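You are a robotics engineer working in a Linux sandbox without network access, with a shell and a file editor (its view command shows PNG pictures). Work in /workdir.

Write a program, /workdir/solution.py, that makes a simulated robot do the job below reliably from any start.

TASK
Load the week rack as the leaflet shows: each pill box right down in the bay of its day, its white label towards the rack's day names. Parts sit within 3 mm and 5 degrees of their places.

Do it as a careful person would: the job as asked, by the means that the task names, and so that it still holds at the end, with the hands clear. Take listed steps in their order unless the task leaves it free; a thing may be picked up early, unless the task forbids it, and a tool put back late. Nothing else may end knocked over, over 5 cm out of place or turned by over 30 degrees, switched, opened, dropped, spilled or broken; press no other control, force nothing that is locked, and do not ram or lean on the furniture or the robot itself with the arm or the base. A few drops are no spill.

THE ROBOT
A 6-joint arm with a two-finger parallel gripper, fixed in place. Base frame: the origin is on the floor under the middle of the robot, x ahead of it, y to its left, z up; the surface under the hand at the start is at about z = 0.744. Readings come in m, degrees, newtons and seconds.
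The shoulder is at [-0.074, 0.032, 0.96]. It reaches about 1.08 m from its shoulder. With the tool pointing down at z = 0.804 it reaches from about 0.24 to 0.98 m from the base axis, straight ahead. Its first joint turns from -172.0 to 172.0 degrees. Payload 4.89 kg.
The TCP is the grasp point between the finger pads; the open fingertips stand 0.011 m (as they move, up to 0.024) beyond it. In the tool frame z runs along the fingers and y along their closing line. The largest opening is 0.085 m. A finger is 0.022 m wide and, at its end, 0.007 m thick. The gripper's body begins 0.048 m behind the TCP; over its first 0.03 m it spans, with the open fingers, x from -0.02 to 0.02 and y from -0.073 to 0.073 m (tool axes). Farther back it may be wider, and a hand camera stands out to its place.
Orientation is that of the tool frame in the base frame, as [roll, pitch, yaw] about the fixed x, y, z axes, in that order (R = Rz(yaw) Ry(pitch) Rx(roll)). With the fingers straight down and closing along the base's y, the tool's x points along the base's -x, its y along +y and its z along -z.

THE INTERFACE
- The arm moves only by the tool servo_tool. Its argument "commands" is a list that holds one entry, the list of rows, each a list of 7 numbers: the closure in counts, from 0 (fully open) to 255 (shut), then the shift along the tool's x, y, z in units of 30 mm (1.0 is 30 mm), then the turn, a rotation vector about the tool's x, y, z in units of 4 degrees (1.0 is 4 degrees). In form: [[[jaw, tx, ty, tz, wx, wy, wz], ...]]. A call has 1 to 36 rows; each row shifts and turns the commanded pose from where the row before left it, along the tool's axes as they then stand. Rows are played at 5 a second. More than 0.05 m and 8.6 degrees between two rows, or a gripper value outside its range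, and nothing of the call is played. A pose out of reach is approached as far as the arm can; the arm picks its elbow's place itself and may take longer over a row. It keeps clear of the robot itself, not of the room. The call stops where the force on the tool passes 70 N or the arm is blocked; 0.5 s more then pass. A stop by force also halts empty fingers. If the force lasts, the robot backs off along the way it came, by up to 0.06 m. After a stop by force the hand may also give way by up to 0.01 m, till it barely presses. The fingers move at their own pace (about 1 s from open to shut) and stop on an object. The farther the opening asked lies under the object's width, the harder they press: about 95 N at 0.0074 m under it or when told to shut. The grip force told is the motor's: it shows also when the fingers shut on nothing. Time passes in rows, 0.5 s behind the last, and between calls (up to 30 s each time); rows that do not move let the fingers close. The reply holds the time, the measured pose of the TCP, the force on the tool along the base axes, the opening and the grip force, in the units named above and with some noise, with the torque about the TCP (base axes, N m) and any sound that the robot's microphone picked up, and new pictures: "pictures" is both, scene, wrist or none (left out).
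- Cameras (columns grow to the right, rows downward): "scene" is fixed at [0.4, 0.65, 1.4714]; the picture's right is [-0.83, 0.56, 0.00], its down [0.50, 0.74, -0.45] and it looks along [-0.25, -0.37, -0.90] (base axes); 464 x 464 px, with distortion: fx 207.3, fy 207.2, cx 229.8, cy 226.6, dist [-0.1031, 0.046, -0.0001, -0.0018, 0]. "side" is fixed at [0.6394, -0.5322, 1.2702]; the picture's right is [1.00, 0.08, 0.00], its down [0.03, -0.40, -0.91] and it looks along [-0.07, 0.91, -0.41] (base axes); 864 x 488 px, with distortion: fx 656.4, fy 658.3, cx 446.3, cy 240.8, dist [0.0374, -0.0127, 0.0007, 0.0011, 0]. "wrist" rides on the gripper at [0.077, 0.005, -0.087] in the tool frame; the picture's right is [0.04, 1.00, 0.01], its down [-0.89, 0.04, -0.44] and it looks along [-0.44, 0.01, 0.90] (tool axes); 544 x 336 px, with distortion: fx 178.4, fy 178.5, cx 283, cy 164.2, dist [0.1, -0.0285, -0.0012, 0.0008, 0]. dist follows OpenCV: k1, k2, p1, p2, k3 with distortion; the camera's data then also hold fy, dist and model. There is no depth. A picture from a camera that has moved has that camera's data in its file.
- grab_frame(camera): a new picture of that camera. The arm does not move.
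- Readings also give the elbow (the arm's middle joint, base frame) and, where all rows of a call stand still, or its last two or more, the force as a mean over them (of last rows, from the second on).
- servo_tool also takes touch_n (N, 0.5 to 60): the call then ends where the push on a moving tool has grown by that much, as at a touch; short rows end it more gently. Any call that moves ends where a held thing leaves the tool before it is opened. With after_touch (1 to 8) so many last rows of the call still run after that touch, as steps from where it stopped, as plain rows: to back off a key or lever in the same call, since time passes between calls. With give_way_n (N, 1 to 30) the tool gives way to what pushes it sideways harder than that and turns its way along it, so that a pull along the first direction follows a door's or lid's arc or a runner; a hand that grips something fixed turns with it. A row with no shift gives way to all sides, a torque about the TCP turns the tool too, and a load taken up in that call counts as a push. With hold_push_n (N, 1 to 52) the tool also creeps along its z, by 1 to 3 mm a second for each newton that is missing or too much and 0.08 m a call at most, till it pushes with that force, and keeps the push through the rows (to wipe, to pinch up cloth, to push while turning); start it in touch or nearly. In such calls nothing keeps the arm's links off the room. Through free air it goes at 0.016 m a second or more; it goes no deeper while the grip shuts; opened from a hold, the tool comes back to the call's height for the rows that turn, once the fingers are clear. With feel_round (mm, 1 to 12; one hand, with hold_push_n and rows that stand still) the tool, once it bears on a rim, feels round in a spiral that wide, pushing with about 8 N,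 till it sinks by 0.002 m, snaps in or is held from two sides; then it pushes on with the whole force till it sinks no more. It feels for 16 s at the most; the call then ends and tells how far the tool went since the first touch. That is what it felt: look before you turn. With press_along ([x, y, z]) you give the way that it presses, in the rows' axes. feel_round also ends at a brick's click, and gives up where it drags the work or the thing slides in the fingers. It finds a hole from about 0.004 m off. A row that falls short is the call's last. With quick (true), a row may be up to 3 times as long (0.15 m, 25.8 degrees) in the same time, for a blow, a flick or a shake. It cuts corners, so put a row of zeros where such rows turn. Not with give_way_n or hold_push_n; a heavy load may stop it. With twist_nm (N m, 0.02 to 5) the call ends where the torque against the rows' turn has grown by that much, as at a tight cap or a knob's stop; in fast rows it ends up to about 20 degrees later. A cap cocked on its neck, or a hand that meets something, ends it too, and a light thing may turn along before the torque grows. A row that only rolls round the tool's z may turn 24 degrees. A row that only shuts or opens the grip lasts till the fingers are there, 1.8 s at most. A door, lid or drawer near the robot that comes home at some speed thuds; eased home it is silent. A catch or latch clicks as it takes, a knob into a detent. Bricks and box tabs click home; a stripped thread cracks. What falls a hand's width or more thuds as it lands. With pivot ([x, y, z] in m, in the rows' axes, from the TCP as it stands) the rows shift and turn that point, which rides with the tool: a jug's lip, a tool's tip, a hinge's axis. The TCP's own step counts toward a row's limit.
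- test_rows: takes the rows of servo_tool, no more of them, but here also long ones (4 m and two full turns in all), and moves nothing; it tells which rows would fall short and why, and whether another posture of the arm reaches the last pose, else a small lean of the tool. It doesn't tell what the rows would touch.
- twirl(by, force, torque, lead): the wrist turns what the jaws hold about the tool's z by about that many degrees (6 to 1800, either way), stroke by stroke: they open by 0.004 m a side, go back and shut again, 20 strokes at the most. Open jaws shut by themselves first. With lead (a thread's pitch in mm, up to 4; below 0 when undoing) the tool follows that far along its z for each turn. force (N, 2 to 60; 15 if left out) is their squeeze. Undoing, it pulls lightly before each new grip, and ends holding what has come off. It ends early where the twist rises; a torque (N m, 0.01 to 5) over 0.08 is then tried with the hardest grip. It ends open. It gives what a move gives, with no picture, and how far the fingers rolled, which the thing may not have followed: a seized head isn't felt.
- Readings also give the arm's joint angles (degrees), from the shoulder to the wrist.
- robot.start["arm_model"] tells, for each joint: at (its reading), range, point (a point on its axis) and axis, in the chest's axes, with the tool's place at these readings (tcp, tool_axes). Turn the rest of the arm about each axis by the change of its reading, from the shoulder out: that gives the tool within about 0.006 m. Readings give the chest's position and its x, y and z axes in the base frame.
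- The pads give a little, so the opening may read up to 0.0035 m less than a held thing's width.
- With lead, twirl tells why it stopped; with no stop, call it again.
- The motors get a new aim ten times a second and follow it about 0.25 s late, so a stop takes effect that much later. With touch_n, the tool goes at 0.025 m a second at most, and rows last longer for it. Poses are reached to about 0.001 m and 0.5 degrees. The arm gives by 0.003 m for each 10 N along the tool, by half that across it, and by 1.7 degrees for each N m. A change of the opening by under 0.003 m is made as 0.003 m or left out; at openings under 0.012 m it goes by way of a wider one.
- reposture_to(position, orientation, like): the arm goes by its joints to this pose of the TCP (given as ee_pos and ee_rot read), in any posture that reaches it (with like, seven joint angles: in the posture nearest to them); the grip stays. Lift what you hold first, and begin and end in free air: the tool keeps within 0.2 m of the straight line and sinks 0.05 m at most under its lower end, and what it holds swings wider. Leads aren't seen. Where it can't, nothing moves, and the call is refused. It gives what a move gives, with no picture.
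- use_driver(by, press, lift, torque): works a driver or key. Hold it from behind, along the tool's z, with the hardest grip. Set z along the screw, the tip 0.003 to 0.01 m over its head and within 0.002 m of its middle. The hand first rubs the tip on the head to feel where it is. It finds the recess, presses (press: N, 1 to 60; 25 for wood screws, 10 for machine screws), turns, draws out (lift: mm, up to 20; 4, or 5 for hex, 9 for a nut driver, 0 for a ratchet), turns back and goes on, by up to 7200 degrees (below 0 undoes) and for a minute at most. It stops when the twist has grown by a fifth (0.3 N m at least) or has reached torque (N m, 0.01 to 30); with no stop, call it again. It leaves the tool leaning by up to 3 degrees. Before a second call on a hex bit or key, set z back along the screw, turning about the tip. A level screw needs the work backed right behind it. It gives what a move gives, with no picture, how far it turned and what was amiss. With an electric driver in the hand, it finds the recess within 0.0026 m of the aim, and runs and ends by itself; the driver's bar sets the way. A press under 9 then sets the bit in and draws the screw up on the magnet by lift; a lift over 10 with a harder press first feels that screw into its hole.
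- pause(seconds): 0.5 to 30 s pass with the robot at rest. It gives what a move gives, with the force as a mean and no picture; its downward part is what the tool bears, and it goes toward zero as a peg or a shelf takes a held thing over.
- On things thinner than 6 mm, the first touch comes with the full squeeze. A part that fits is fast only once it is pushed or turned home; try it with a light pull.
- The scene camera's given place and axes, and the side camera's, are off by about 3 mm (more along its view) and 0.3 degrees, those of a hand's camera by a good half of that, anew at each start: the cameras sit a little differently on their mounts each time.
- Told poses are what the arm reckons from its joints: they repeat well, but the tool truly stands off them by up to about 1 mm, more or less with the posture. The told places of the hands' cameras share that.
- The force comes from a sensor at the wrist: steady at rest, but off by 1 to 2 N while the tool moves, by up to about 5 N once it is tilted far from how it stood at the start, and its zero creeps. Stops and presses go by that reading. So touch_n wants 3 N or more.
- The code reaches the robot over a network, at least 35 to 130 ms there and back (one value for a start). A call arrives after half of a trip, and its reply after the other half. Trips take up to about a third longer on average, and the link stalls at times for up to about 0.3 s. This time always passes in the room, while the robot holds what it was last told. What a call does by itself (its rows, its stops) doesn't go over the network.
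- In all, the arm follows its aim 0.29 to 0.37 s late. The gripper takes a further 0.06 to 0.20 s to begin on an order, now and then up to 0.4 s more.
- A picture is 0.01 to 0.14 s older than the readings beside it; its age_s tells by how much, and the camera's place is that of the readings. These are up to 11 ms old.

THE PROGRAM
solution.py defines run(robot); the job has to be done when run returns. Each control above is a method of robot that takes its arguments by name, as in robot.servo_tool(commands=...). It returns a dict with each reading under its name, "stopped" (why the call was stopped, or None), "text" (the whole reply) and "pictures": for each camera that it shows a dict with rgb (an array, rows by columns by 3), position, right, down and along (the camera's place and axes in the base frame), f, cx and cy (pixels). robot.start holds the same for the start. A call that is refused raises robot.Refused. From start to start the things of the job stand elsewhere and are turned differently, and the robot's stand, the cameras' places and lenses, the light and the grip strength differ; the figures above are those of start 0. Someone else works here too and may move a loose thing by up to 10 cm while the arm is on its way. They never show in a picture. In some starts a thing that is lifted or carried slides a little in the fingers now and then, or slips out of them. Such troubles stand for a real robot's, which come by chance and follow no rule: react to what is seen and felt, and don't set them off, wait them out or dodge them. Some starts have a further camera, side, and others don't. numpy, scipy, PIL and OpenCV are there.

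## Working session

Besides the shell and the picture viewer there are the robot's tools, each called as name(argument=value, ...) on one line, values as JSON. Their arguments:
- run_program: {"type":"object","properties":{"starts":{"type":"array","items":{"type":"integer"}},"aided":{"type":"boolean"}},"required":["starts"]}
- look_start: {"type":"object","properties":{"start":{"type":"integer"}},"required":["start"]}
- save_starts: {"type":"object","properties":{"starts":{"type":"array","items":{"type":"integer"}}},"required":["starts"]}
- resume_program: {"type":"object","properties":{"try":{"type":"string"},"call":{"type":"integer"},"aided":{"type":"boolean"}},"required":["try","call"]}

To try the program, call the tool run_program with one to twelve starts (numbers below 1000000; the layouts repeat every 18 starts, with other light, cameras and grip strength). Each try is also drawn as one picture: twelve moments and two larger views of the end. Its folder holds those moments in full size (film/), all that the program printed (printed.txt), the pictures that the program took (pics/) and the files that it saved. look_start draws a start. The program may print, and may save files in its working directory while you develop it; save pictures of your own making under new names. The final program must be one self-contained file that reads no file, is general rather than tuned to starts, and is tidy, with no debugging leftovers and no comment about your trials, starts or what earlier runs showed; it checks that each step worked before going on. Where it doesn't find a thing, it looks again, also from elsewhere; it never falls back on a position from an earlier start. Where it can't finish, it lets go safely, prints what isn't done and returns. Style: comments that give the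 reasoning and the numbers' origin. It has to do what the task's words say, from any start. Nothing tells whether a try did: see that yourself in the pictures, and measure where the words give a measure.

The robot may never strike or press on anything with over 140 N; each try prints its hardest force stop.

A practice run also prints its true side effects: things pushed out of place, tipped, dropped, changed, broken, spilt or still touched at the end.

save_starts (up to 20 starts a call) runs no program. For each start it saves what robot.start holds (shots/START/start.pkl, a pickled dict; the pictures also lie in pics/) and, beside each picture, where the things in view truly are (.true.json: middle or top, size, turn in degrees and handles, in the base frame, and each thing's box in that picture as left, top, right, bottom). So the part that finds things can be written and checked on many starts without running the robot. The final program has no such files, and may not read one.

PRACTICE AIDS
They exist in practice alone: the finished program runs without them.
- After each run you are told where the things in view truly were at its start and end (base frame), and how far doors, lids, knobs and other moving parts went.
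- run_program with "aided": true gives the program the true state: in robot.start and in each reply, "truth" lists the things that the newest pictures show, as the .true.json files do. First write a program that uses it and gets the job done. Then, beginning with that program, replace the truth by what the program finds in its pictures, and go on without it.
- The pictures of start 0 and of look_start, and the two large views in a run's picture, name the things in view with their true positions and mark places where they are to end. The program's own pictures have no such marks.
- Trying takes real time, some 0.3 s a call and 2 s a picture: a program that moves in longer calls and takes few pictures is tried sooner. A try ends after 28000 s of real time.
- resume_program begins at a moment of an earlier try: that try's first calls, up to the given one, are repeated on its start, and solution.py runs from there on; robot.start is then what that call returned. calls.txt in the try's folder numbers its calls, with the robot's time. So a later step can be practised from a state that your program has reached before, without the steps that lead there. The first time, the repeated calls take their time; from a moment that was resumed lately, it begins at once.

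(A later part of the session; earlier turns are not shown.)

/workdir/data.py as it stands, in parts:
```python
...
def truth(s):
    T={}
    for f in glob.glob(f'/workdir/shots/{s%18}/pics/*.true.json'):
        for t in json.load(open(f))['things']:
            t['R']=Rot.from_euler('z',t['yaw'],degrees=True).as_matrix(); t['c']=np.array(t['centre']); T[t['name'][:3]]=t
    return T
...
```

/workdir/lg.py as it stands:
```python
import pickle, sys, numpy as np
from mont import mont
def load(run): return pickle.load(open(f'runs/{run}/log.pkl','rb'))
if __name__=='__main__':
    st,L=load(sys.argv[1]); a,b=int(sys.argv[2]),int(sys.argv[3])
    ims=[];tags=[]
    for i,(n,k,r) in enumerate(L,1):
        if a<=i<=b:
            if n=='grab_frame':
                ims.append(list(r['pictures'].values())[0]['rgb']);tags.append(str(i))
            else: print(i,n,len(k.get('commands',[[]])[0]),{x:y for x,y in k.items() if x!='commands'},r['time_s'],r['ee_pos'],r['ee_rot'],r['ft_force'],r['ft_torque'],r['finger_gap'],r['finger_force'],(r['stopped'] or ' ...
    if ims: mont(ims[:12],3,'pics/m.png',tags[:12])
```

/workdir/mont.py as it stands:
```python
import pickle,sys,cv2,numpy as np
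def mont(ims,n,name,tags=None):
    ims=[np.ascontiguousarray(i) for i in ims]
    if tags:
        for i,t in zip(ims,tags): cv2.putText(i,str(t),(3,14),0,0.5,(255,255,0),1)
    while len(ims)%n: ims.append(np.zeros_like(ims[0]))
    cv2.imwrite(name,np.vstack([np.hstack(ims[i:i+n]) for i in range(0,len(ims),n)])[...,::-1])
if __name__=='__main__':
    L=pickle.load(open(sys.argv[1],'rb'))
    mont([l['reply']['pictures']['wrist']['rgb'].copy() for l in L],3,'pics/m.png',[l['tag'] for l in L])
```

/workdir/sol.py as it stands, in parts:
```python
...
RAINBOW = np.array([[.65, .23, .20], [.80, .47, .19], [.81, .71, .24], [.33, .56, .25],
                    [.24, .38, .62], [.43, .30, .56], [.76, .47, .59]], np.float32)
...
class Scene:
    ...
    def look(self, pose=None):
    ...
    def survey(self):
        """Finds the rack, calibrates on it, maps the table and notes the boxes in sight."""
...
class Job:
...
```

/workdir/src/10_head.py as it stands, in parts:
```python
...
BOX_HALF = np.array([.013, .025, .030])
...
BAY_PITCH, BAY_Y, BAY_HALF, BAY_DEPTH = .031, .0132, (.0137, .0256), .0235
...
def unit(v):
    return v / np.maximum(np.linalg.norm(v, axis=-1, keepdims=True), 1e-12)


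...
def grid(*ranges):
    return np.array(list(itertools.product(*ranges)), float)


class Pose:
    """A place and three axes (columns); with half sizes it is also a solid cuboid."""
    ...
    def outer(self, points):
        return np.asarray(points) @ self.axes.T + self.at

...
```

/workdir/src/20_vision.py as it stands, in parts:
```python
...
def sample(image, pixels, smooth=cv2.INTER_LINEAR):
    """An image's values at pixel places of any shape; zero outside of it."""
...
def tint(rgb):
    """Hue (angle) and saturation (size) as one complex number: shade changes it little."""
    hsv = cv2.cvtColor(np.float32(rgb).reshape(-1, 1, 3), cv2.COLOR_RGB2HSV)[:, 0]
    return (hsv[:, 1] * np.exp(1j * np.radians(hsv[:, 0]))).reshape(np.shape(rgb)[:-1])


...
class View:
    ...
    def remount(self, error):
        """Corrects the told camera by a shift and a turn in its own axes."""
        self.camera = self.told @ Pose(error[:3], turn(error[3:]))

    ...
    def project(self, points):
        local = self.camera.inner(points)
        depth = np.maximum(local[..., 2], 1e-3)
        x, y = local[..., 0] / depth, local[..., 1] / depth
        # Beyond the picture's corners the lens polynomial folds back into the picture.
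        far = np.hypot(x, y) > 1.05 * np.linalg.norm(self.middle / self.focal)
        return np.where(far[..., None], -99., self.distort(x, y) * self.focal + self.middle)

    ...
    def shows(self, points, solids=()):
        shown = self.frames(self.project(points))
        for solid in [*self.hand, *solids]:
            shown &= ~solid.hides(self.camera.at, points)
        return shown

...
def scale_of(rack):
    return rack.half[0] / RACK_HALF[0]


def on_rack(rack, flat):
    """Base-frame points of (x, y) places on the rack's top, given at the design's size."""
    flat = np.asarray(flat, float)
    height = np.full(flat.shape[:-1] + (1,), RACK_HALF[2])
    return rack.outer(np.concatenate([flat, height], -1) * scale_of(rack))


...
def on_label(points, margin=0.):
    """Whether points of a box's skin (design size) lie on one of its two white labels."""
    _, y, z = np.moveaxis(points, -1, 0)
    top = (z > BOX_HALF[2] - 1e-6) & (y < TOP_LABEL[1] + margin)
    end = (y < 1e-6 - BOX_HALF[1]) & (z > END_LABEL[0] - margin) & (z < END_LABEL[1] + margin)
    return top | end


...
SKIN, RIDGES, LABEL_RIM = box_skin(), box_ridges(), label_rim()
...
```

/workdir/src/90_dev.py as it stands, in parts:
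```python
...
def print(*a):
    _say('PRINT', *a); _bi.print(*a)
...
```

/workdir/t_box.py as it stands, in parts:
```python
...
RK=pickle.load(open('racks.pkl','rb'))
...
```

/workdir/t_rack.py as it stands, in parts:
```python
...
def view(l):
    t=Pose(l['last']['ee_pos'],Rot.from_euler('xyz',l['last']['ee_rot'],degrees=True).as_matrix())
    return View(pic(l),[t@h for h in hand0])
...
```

```bash
cd /workdir; awk -F'[][]' '$2>=120 && $2<=133 || $2>=255 && $2<=304' runs/007_start13/dev.txt | cut -c1-170; ls; ls runs
```

```text
[121] measure_held 1 -> True ((1, Found(<270.2 694.6 865.8|0.2 0.4 -120.4> ov0.92 ed0.76 lb1.00)), <-3.0 -0.1 24.3|179.4 -16.2 1.4>)
[121] choose_target 1 -> (<325.0 500.0 778.3|0.0 0.0 -135.0>, False) 
[123] measure_held 1 -> True ((1, Found(<325.1 499.4 864.2|0.5 1.1 -134.5> ov0.92 ed0.71 lb0.80)), <-2.8 -0.2 25.1|-180.0 -17.3 1.0>)
[123] choose_target 1 -> (<445.0 440.0 778.3|0.0 0.0 -150.0>, False) 
[125] measure_held 1 -> True ((1, Found(<445.8 438.6 864.6|0.3 0.4 -149.6> ov0.90 ed0.77 lb0.75)), <-3.4 -0.2 25.6|-179.7 -17.6 0.6>)
[125] choose_target 1 -> (<555.0 380.0 778.3|0.0 0.0 -150.0>, False) 
[127] STOP {'touch_n': 5.0} stopped in row 16: the force on the tool changed by as much as was ask [0.5595, 0.3821, 0.821] 0.0488 16.9 []
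[130] refit 1 -> False (13, Found(<555.2 379.2 797.0|0.0 0.0 -151.3> ov0.48 ed0.77 lb1.00))
[130] PRINT Tuesday's box: it does not show where it was put
[255] spot 1 -> ([0.4674 0.3308 0.7808]) (12, Found(<478.1 321.0 784.4|0.0 0.0 -58.0> ov0.41 ed0.50 lb0.00))
[255] PRINT Tuesday's box: it is nowhere to be seen
[257] choose_grip 2 -> (<413.3 883.3 807.8|-180.0 12.0 -126.0>, 0.0490, 0.0670) 
[259] refit 2 -> True (1, Found(<417.2 893.1 778.9|0.0 0.0 53.8> ov0.86 ed0.97 lb0.90))
[259] spot 1 -> () (0, None)
[259] refit 4 -> True (13, Found(<346.0 817.5 778.2|0.0 0.0 57.2> ov0.61 ed1.00 lb1.00))
[259] spot 6 -> ([0.2559 0.9896 0.7808]) (12, Found(<249.1 998.5 779.3|0.0 0.0 -3.8> ov0.53 ed0.97 lb0.00))
[259] choose_grip 2 -> (<415.3 890.4 802.3|-180.0 18.0 -126.2>, 0.0490, 0.0670) 
[263] choose_target 2 -> (<320.0 680.0 778.3|0.0 0.0 60.0>, False) 
[265] measure_held 2 -> True ((1, Found(<319.9 680.6 864.5|0.1 0.6 60.2> ov0.91 ed0.91 lb0.69)), <3.7 0.0 25.2|-179.7 -18.5 179.7>)
[265] choose_target 2 -> (<320.0 680.0 778.3|0.0 0.0 60.0>, False) 
[267] STOP {'touch_n': 5.0} stopped in row 20: the force on the tool changed by as much as was ask [0.3177, 0.6766, 0.8032] 0.0488 17.4 []
[270] refit 2 -> True (1, Found(<319.8 679.9 778.3|-0.0 0.0 60.1> ov0.84 ed0.96 lb0.85))
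[270] choose_grip 2 -> (<319.8 679.9 802.2|-180.0 0.0 -119.9>, 0.0490, 0.0670) 
[272] refit 2 -> True (1, Found(<319.8 679.6 778.4|-0.0 0.0 60.8> ov0.82 ed1.00 lb1.00))
[272] spot 1 -> () (0, None)
[272] spot 6 -> () (0, None)
[272] choose_grip 2 -> (<319.8 679.6 802.4|-180.0 0.0 -119.2>, 0.0490, 0.0670) 
[276] choose_target 2 -> (<514.0 696.8 788.4|0.0 0.0 -104.7>, True) 
[278] measure_held 2 -> True ((1, Found(<514.3 697.1 863.7|0.1 -0.0 -104.5> ov0.86 ed0.97 lb0.88)), <-0.5 0.4 24.7|-179.7 -0.5 -179.9>)
[278] fit_rack -> (<494.0 671.7 765.7|0.0 0.0 -104.9>, 0.0110, []) 
[278] fit_rack -> (<489.0 671.7 765.9|0.0 0.0 -102.9>, 0.0105, []) 
[278] fit_rack -> (<500.0 370.0 766.4|0.0 0.0 -144.0>, 0.0000, None) 
[280] fit_rack -> (<497.1 678.4 770.1|0.0 0.0 -108.5>, 0.0150, []) 
[280] fit_rack -> (<497.6 679.7 770.4|0.0 0.0 -104.7>, 0.0051, []) 
[282] fit_rack -> (<494.7 672.9 766.9|0.0 0.0 -104.4>, 0.0094, []) 
[282] fit_rack -> (<496.0 673.7 765.5|0.0 0.0 -107.5>, 0.0144, []) 
[282] fit_rack -> (<495.5 357.7 764.4|0.0 0.0 -149.4>, 0.8775, []) 
[282] fit_rack -> (<494.6 343.2 766.4|0.0 0.0 -162.7>, 0.3209, []) 
[282] fit_rack -> (<493.7 376.1 768.3|0.0 0.0 -137.9>, 0.3085, []) 
[282] fit_rack -> (<495.8 358.0 764.8|0.0 0.0 -149.7>, 0.8232, []) 
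[282] fit_rack -> (<476.6 367.8 769.2|0.0 0.0 -176.3>, 0.2030, []) 
[282] choose_target 2 -> (<370.0 670.0 778.3|0.0 0.0 60.0>, False) 
[284] measure_held 2 -> True ((1, Found(<369.5 669.6 863.0|0.0 -0.1 60.3> ov0.84 ed0.97 lb0.88)), <-0.1 0.1 24.8|-179.9 -0.4 179.8>)
[284] choose_target 2 -> (<370.0 670.0 778.3|0.0 0.0 60.0>, False) 
[286] STOP {'touch_n': 5.0} stopped in row 20: the force on the tool changed by as much as was ask [0.37, 0.6704, 0.8027] 0.0491 16.6 []
[289] refit 2 -> True (1, Found(<370.0 670.8 778.4|0.0 0.0 59.9> ov0.80 ed0.99 lb0.95))
[289] choose_grip 2 -> (<370.0 670.8 802.3|180.0 0.0 -120.1>, 0.0490, 0.0670) 
[291] refit 2 -> True (1, Found(<370.0 670.7 778.4|0.0 0.0 59.7> ov0.81 ed0.97 lb0.90))
[291] spot 1 -> () (0, None)
[291] spot 6 -> () (0, None)
[291] choose_grip 2 -> (<370.0 670.7 802.3|180.0 0.0 -120.3>, 0.0490, 0.0670) 
[295] choose_target 2 -> (<370.0 670.0 778.3|0.0 0.0 60.0>, False) 
[297] measure_held 2 -> True ((1, Found(<369.9 670.7 862.9|0.1 0.3 59.9> ov0.85 ed0.98 lb1.00)), <-0.1 0.1 24.7|-179.7 -0.3 -179.9>)
[297] choose_target 2 -> (<370.0 670.0 778.3|0.0 0.0 60.0>, False) 
[299] STOP {'touch_n': 5.0} stopped in row 20: the force on the tool changed by as much as was ask [0.3703, 0.6705, 0.8031] 0.0491 16.5 []
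[302] refit 2 -> True (1, Found(<370.3 670.9 778.4|0.0 -0.0 60.3> ov0.80 ed0.99 lb0.95))
[302] choose_grip 2 -> (<370.3 670.9 802.4|180.0 0.0 -119.7>, 0.0490, 0.0670) 
[304] refit 2 -> True (1, Found(<370.2 670.6 778.5|0.0 -0.0 60.4> ov0.81 ed1.00 lb1.00))
[304] spot 1 -> () (0, None)
[304] spot 6 -> () (0, None)
[304] choose_grip 2 -> (<370.2 670.6 802.5|180.0 0.0 -119.6>, 0.0490, 0.0670) 
build.sh
cam.py
data.py
explib.py
explib2.py
lg.py
mont.py
pics
racks.pkl
runs
shots
sol.py
solution.py
src
start0
survey.py
t_box.py
t_box2.py
t_dbg.py
t_rack.py
t_size.py
002_start1
003_start0
004_start0
006_start0
006_start1
006_start10
006_start11
006_start13
006_start14
006_start16
006_start17
006_start3
006_start4
006_start7
006_start8
007_start0
007_start13
```

```bash
cd /workdir; python3 lg.py 007_start13 256 304 > /dev/null
```

```text
(no output)
```

View /workdir/pics/m.png

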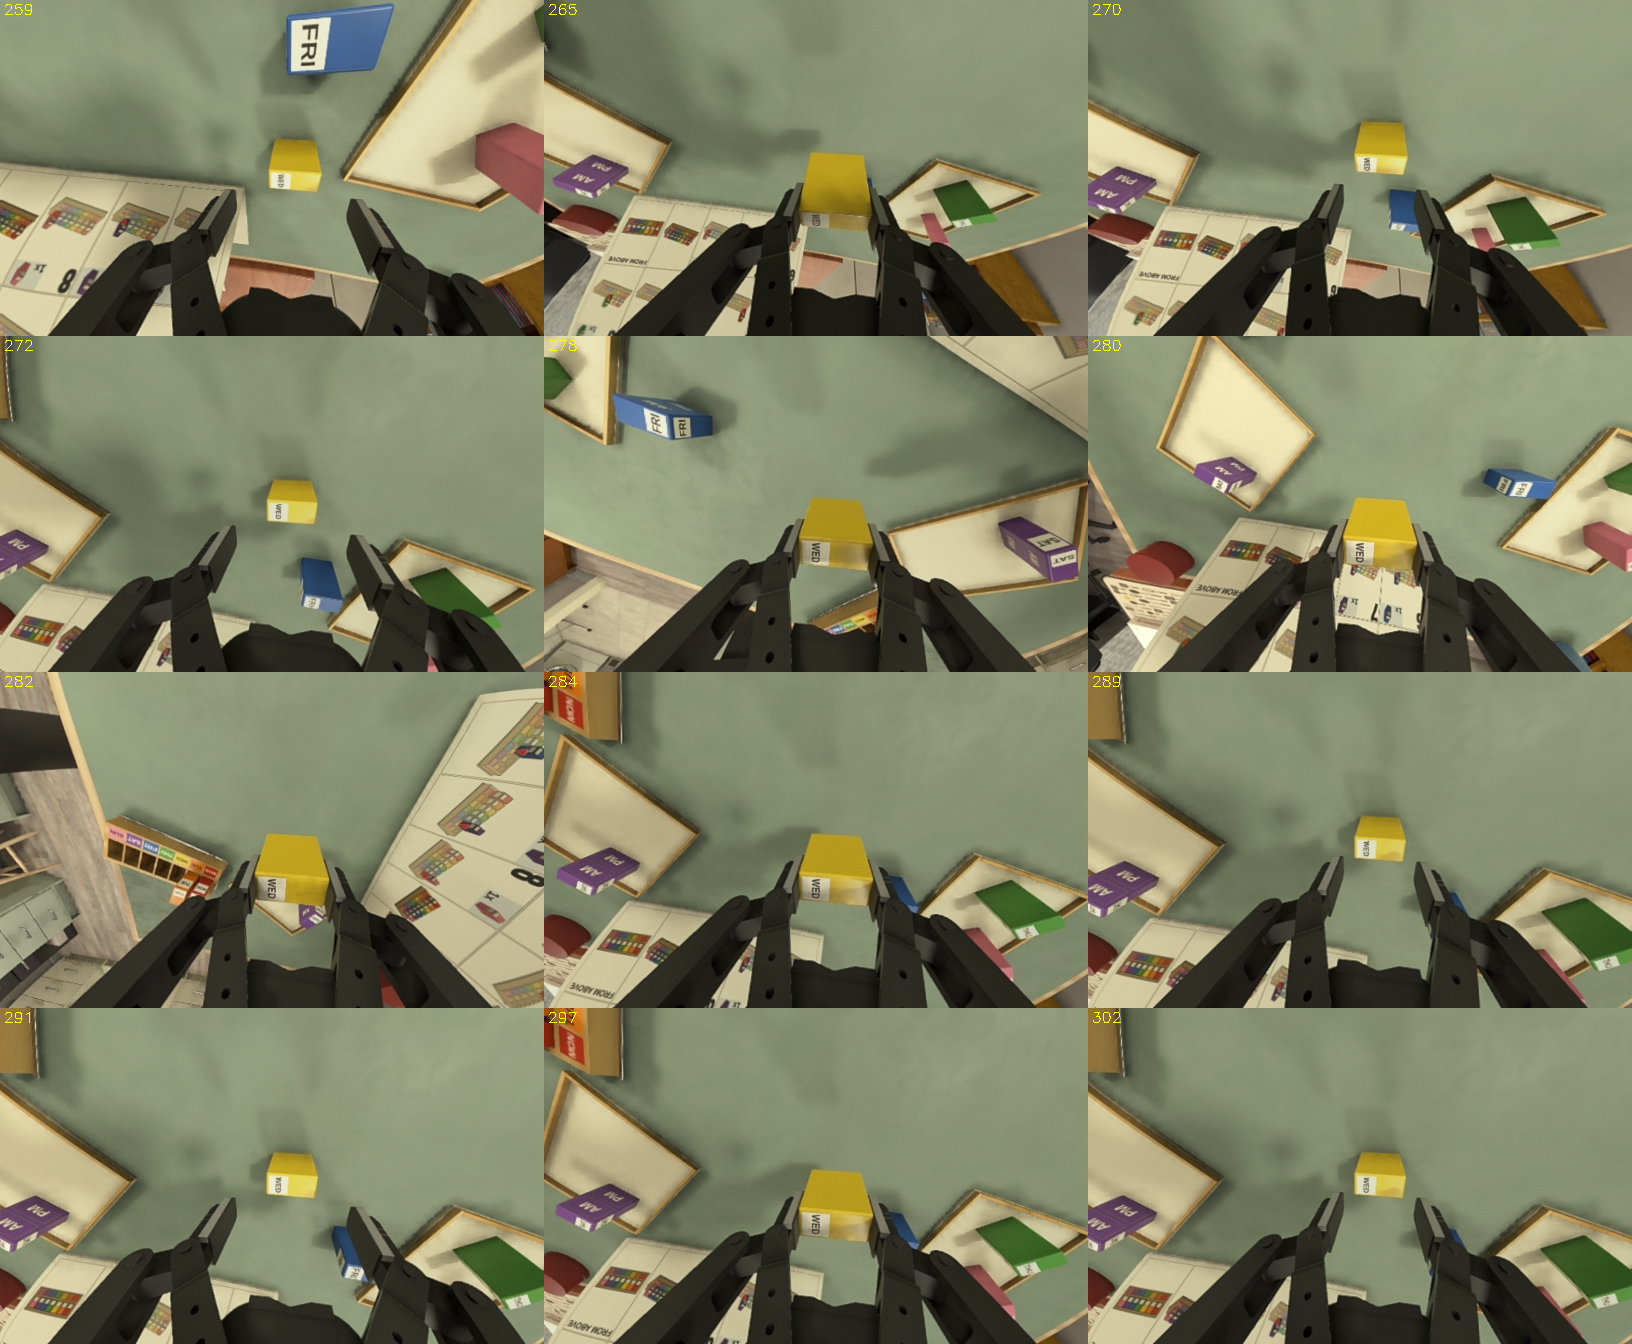

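```bash
cd /workdir; cat > rp.py <<'E'
"""replay helpers: rebuild the scene's calibration from a logged run"""
import sol, numpy as np, pickle
from sol import *
from lg import load
class Replay:
    class Refused(Exception): pass
    def __init__(s, run): s.start, s.L = load(run); s.i=0
    def __getattr__(s,n):
        def f(**k):
            m,_,r=s.L[s.i]; assert m==n,(s.i,m,n); s.i+=1; return r
        return f
def scene_of(run):
    r=Replay(run); j=Job(r); j.scene.survey(); return r,j
def view_at(r,j,i):
    k=i-2
    while r.L[k][0]=='grab_frame': k-=1
    j.arm.reading=r.L[k][2]; j.arm.aim=j.arm.tool; r.i=i-1
    return j.scene.look()
def classes_rgb(v,p):
    cols=np.vstack([RAINBOW,[[.45,.35,.3],[.1,.3,.3],[1,1,1],[0,0,0]]])
    return np.uint8(np.einsum('kij,kc->ijc',v.classes,cols).clip(0,1)*255)
E
python3 - <<'E'
from rp import *
from mont import mont
ims=[]
for run,ii in (('007_start13',(61,130,14)),('007_start0',(47,62,124))):
    r,j=scene_of(run); print(j.scene.palette.colours[[1,2,7]])
    for i in ii:
        while r.L[i-1][0]!='grab_frame': i+=1
        v=view_at(r,j,i); ims+= [np.vstack([np.uint8(v.rgb*255),classes_rgb(v,j.scene.palette)])]
mont(ims,3,'pics/m.png')
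E
```

```text
[[0.8824372  0.57102096 0.22636336]
 [0.87817675 0.81437266 0.2937864 ]
 [0.76206344 0.6029718  0.3380055 ]]
[[0.85179996 0.46341914 0.1218482 ]
 [0.83084023 0.71681225 0.13685854]
 [0.64672184 0.5267157  0.3134804 ]]
```

View /workdir/pics/m.png

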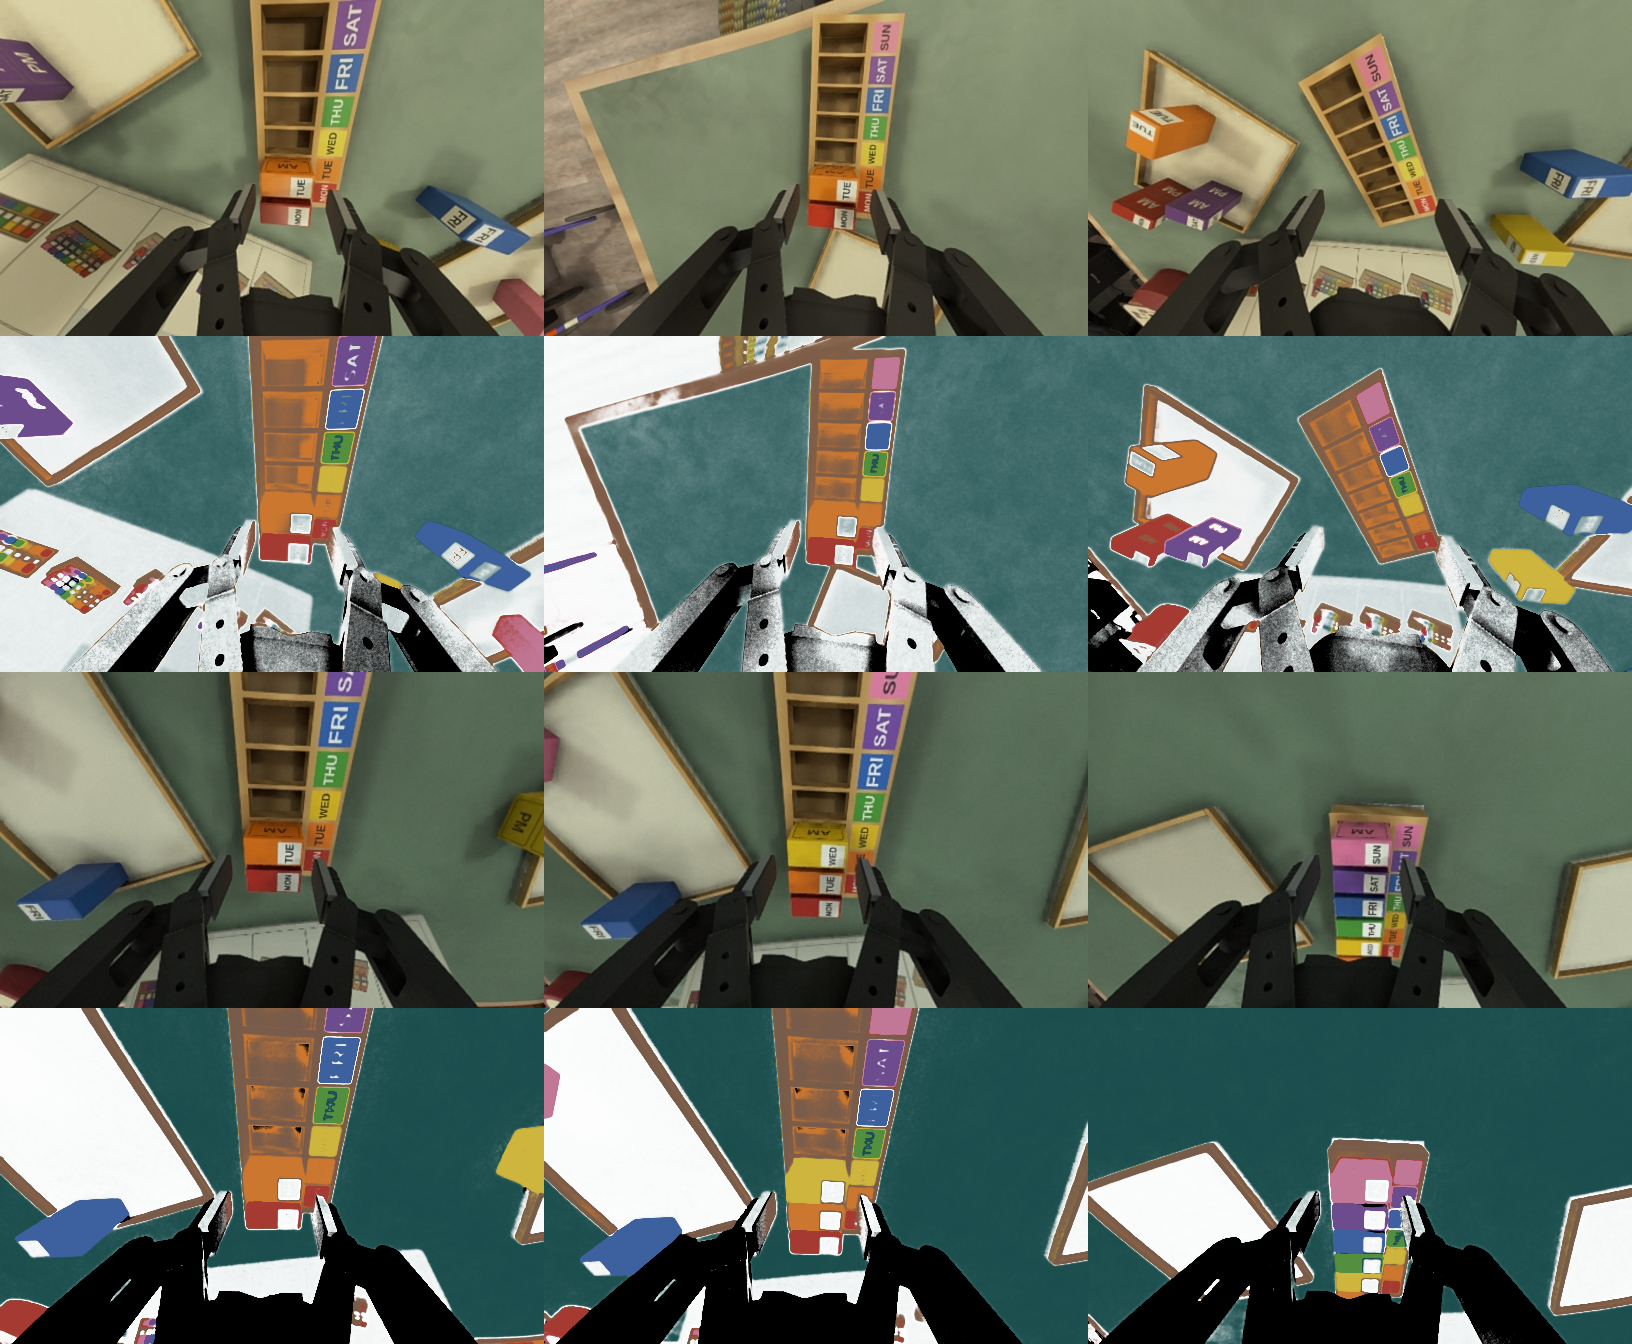

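```bash
cd /workdir; cat data.py; sed -n 1,60p t_box2.py
```

```text
import pickle,glob,json,numpy as np
from scipy.spatial.transform import Rotation as Rot
STARTS=(0,1,3,4,7,8,10,11,13,14,16,17)
D3=['mon','tue','wed','thu','fri','sat','sun']
def truth(s):
    T={}
    for f in glob.glob(f'/workdir/shots/{s%18}/pics/*.true.json'):
        for t in json.load(open(f))['things']:
            t['R']=Rot.from_euler('z',t['yaw'],degrees=True).as_matrix(); t['c']=np.array(t['centre']); T[t['name'][:3]]=t
    return T
def log(s): return pickle.load(open(f'/workdir/runs/006_start{s}/log.pkl','rb'))
def pic(l): return l['reply']['pictures']['wrist']
from t_box import *
ims=[];tags=[];E={'hover':[],'group':[],'over':[]}
lim=float(sys.argv[1]) if len(sys.argv)>1 else .7
for s in STARTS:
    L=log(s);T=truth(s); V=[view(l) for l in L]; rk,m,pal=RK[s]; z0=rk.at[2]-rk.half[2]; half=BOX_HALF*scale_of(rk)
    for v in V: v.remount(m); v.classes=pal.classify(v.rgb)
    for l,v in zip(L,V):
        if l['tag']=='rack': continue
        kind=l['tag'] if l['tag'] in E else 'hover'
        for d,n in enumerate(D3):
            t=T[n]
            if kind=='hover' and n!=l['tag']: continue
            if kind=='group' and np.linalg.norm((t['c']-v.camera.at)[:2])>.25: continue
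            if not v.shows(t['c'][None])[0]: continue
            u=v.project(t['c']); P=patches_of(v,d,rk)
            P=[p for p in P if np.linalg.norm(p[0]-u)<v.span(.04,t['c'])]
            if not P: print(s,kind,n,'no patch'); continue
            mid,mask=max(P,key=lambda p:p[1].sum()); t0=time.time()
            f=locate_box([Sighting(v,d,rk,mask,[])],v.point_at(mid,z0+half[2]+.003),half,True)
            e=np.r_[(f.pose.at-t['c']-(rk.at-T['wee']['c']))*1000,(yaw(f.pose)-t['yaw']+180)%360-180,f.overlap,f.edges,time.time()-t0]; E[kind].append(e)
            if kind!='over' and (abs(e[3])>(3 if kind=='hover' else 6) or not f.sure()):
                h=int(v.span(.055,t['c'])); o=np.int32(u)-h; k=160/(2*h)
                crop=lambda a: cv2.resize(cv2.getRectSubPix(a,(2*h,2*h),tuple(o+h-.5)),(160,160),interpolation=cv2.INTER_CUBIC)
                a=crop(np.uint8(v.rgb*255)); draw(a,v,f.pose,k=k,o=o); ims+=[a,crop(seg(v))]; tags+=[f'{s} {kind} {e[3]:.0f}',f'{f.overlap:.2f} {f.edges:.2f}']
for k,e in E.items():
    e=np.array(e); print(k,len(e),np.median(e,0),np.median(np.abs(e-np.median(e,0)),0)*1.48,np.min(e,0)[4:6],'flips',(np.abs(e[:,3])>30).sum())
print(len(ims)//2)
if ims: mont(ims[:60],10,'pics/m.png',tags)
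```

```bash
cd /workdir; python3 - <<'E'
from t_box import *
np.set_printoptions(precision=2,suppress=True,linewidth=200)
for s in STARTS:
    L=log(s);T=truth(s); V=[view(l) for l in L]; rk,m,pal=RK[s]; half=BOX_HALF*scale_of(rk)
    B={n:Pose(T[n]['c']+rk.at-T['wee']['c'],T[n]['R'],half) for n in D3}; box=B['tue']
    O=[];W=[]
    for l,v in zip(L,V):
        v.remount(m)
        tiles,normals,areas,label=SKIN
        p=box.outer(tiles*scale_of(rk)); f=(unit(v.camera.at-p)*(normals@box.axes.T)).sum(1)
        ok=(f>.3)&~on_label(tiles,.003)&v.shows(p,[rk]+[b for n,b in B.items() if n!='tue'])
        if np.linalg.norm(box.at-v.camera.at)<.4: O.append(sample(cv2.GaussianBlur(v.rgb,(0,0),.6),v.project(p))[ok])
        if l['tag']=='rack':
            p=on_rack(rk,np.array([grid(np.linspace(-.8,.8,6),np.linspace(-.8,.8,6))*BAY_HALF+[(d-3)*BAY_PITCH,BAY_Y] for d in range(7)]).reshape(-1,2))
            W.append(sample(cv2.GaussianBlur(v.rgb,(0,0),.6),v.project(p))[v.shows(p)])
    O=np.concatenate(O);W=np.concatenate(W); o=pal.colours[1]; w=pal.colours[7]
    to=tint(o/pal.white); tw=tint(w/pal.white)
    q=[3,15,50,85,97]
    print(s,'wood hue %.1f sat %.2f'%(np.degrees(np.angle(tw/to)),abs(tw/to)))
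    for n,X in (('  box',O),('  bay',W)):
        t=tint(X/pal.white)/to
        print(n,'val',np.percentile(X.max(1)/o.max(),q),'hue',np.percentile(np.degrees(np.angle(t)),q),'sat',np.percentile(abs(t),q))
E
```

```text
0 wood hue 7.2 sat 0.60
  box val [0.41 0.49 0.63 0.87 0.95] hue [-5.85 -2.82 -1.52 -0.44  0.75] sat [0.36 0.5  0.88 1.02 1.04]
  bay val [0.18 0.26 0.32 0.37 0.42] hue [4.   5.41 6.71 7.81 8.67] sat [0.5  0.6  0.71 0.8  0.9 ]
1 wood hue 5.5 sat 0.50
  box val [0.61 0.68 0.76 0.98 1.01] hue [-4.5  -4.08 -2.78 -1.54 -1.  ] sat [0.49 0.79 0.91 1.   1.05]
  bay val [0.18 0.24 0.4  0.54 0.61] hue [0.03 1.92 3.6  4.74 5.46] sat [0.44 0.54 0.65 0.78 0.92]
3 wood hue 4.9 sat 0.55
  box val [0.4  0.48 0.64 0.78 0.95] hue [-5.93 -4.98 -3.86 -2.56 -0.21] sat [0.56 0.88 1.01 1.12 1.14]
  bay val [0.23 0.28 0.36 0.46 0.52] hue [-0.49  0.93  2.37  3.71  4.46] sat [0.49 0.57 0.7  0.84 0.95]
4 wood hue 5.2 sat 0.51
  box val [0.55 0.6  0.72 0.87 1.02] hue [-5.45 -4.69 -3.36 -1.68 -0.46] sat [0.62 0.8  0.9  1.   1.09]
  bay val [0.25 0.3  0.36 0.44 0.49] hue [0.96 2.24 3.55 4.54 5.24] sat [0.49 0.56 0.67 0.79 0.88]
7 wood hue 2.2 sat 0.66
  box val [0.57 0.68 0.86 1.05 1.09] hue [-7.02 -6.52 -5.26 -0.19  0.47] sat [0.61 0.93 1.04 1.22 1.27]
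  bay val [0.21 0.32 0.41 0.48 0.53] hue [-2.69 -1.13  0.24  1.37  2.48] sat [0.64 0.73 0.85 0.98 1.17]
8 wood hue 10.0 sat 0.61
  box val [0.56 0.63 0.77 0.92 1.01] hue [-6.5  -5.93 -5.09 -2.7  -1.44] sat [0.68 0.94 1.1  1.17 1.23]
  bay val [0.28 0.34 0.41 0.48 0.54] hue [0.97 1.91 3.21 4.31 4.94] sat [0.64 0.71 0.81 0.94 1.04]
10 wood hue 5.5 sat 0.62
  box val [0.56 0.69 0.85 1.01 1.09] hue [-8.14 -5.03 -3.85 -1.77  0.16] sat [0.33 0.62 1.03 1.11 1.13]
  bay val [0.26 0.32 0.4  0.47 0.53] hue [-0.79  0.41  1.58  2.64  3.34] sat [0.61 0.68 0.77 0.9  1.02]
11 wood hue 6.0 sat 0.54
  box val [0.57 0.61 0.68 0.85 1.04] hue [-4.33 -3.91 -3.15 -2.06 -0.38] sat [0.41 0.55 0.9  1.01 1.08]
  bay val [0.19 0.28 0.36 0.42 0.47] hue [1.27 3.11 4.41 5.38 6.01] sat [0.47 0.61 0.73 0.84 0.98]
13 wood hue 3.5 sat 0.61
  box val [0.54 0.64 0.79 0.96 1.05] hue [-5.81 -4.25 -3.41 -1.53 -0.26] sat [0.64 0.86 1.07 1.15 1.19]
  bay val [0.21 0.31 0.41 0.47 0.52] hue [-0.41  1.28  2.44  3.55  4.38] sat [0.58 0.72 0.82 0.94 1.11]
14 wood hue 9.1 sat 0.58
  box val [0.4  0.49 0.65 0.98 1.11] hue [-5.71 -4.49 -1.82 -0.35  0.57] sat [0.42 0.83 1.   1.11 1.17]
  bay val [0.21 0.28 0.34 0.41 0.48] hue [3.63 5.04 6.76 8.25 9.26] sat [0.49 0.57 0.72 0.87 0.96]
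16 wood hue 9.2 sat 0.58
  box val [0.47 0.54 0.68 0.88 0.93] hue [-3.33 -2.61 -1.57 -0.77 -0.3 ] sat [0.58 0.82 1.01 1.04 1.06]
  bay val [0.17 0.25 0.34 0.39 0.43] hue [ 1.94  4.44  6.85  8.84 10.33] sat [0.49 0.61 0.72 0.83 0.98]
17 wood hue 7.6 sat 0.50
  box val [0.47 0.55 0.65 0.85 1.02] hue [-5.73 -4.75 -3.05 -1.17  0.82] sat [0.67 0.79 0.95 1.04 1.08]
  bay val [0.17 0.24 0.35 0.41 0.45] hue [1.23 3.19 4.8  6.11 7.18] sat [0.42 0.58 0.69 0.81 0.93]
```

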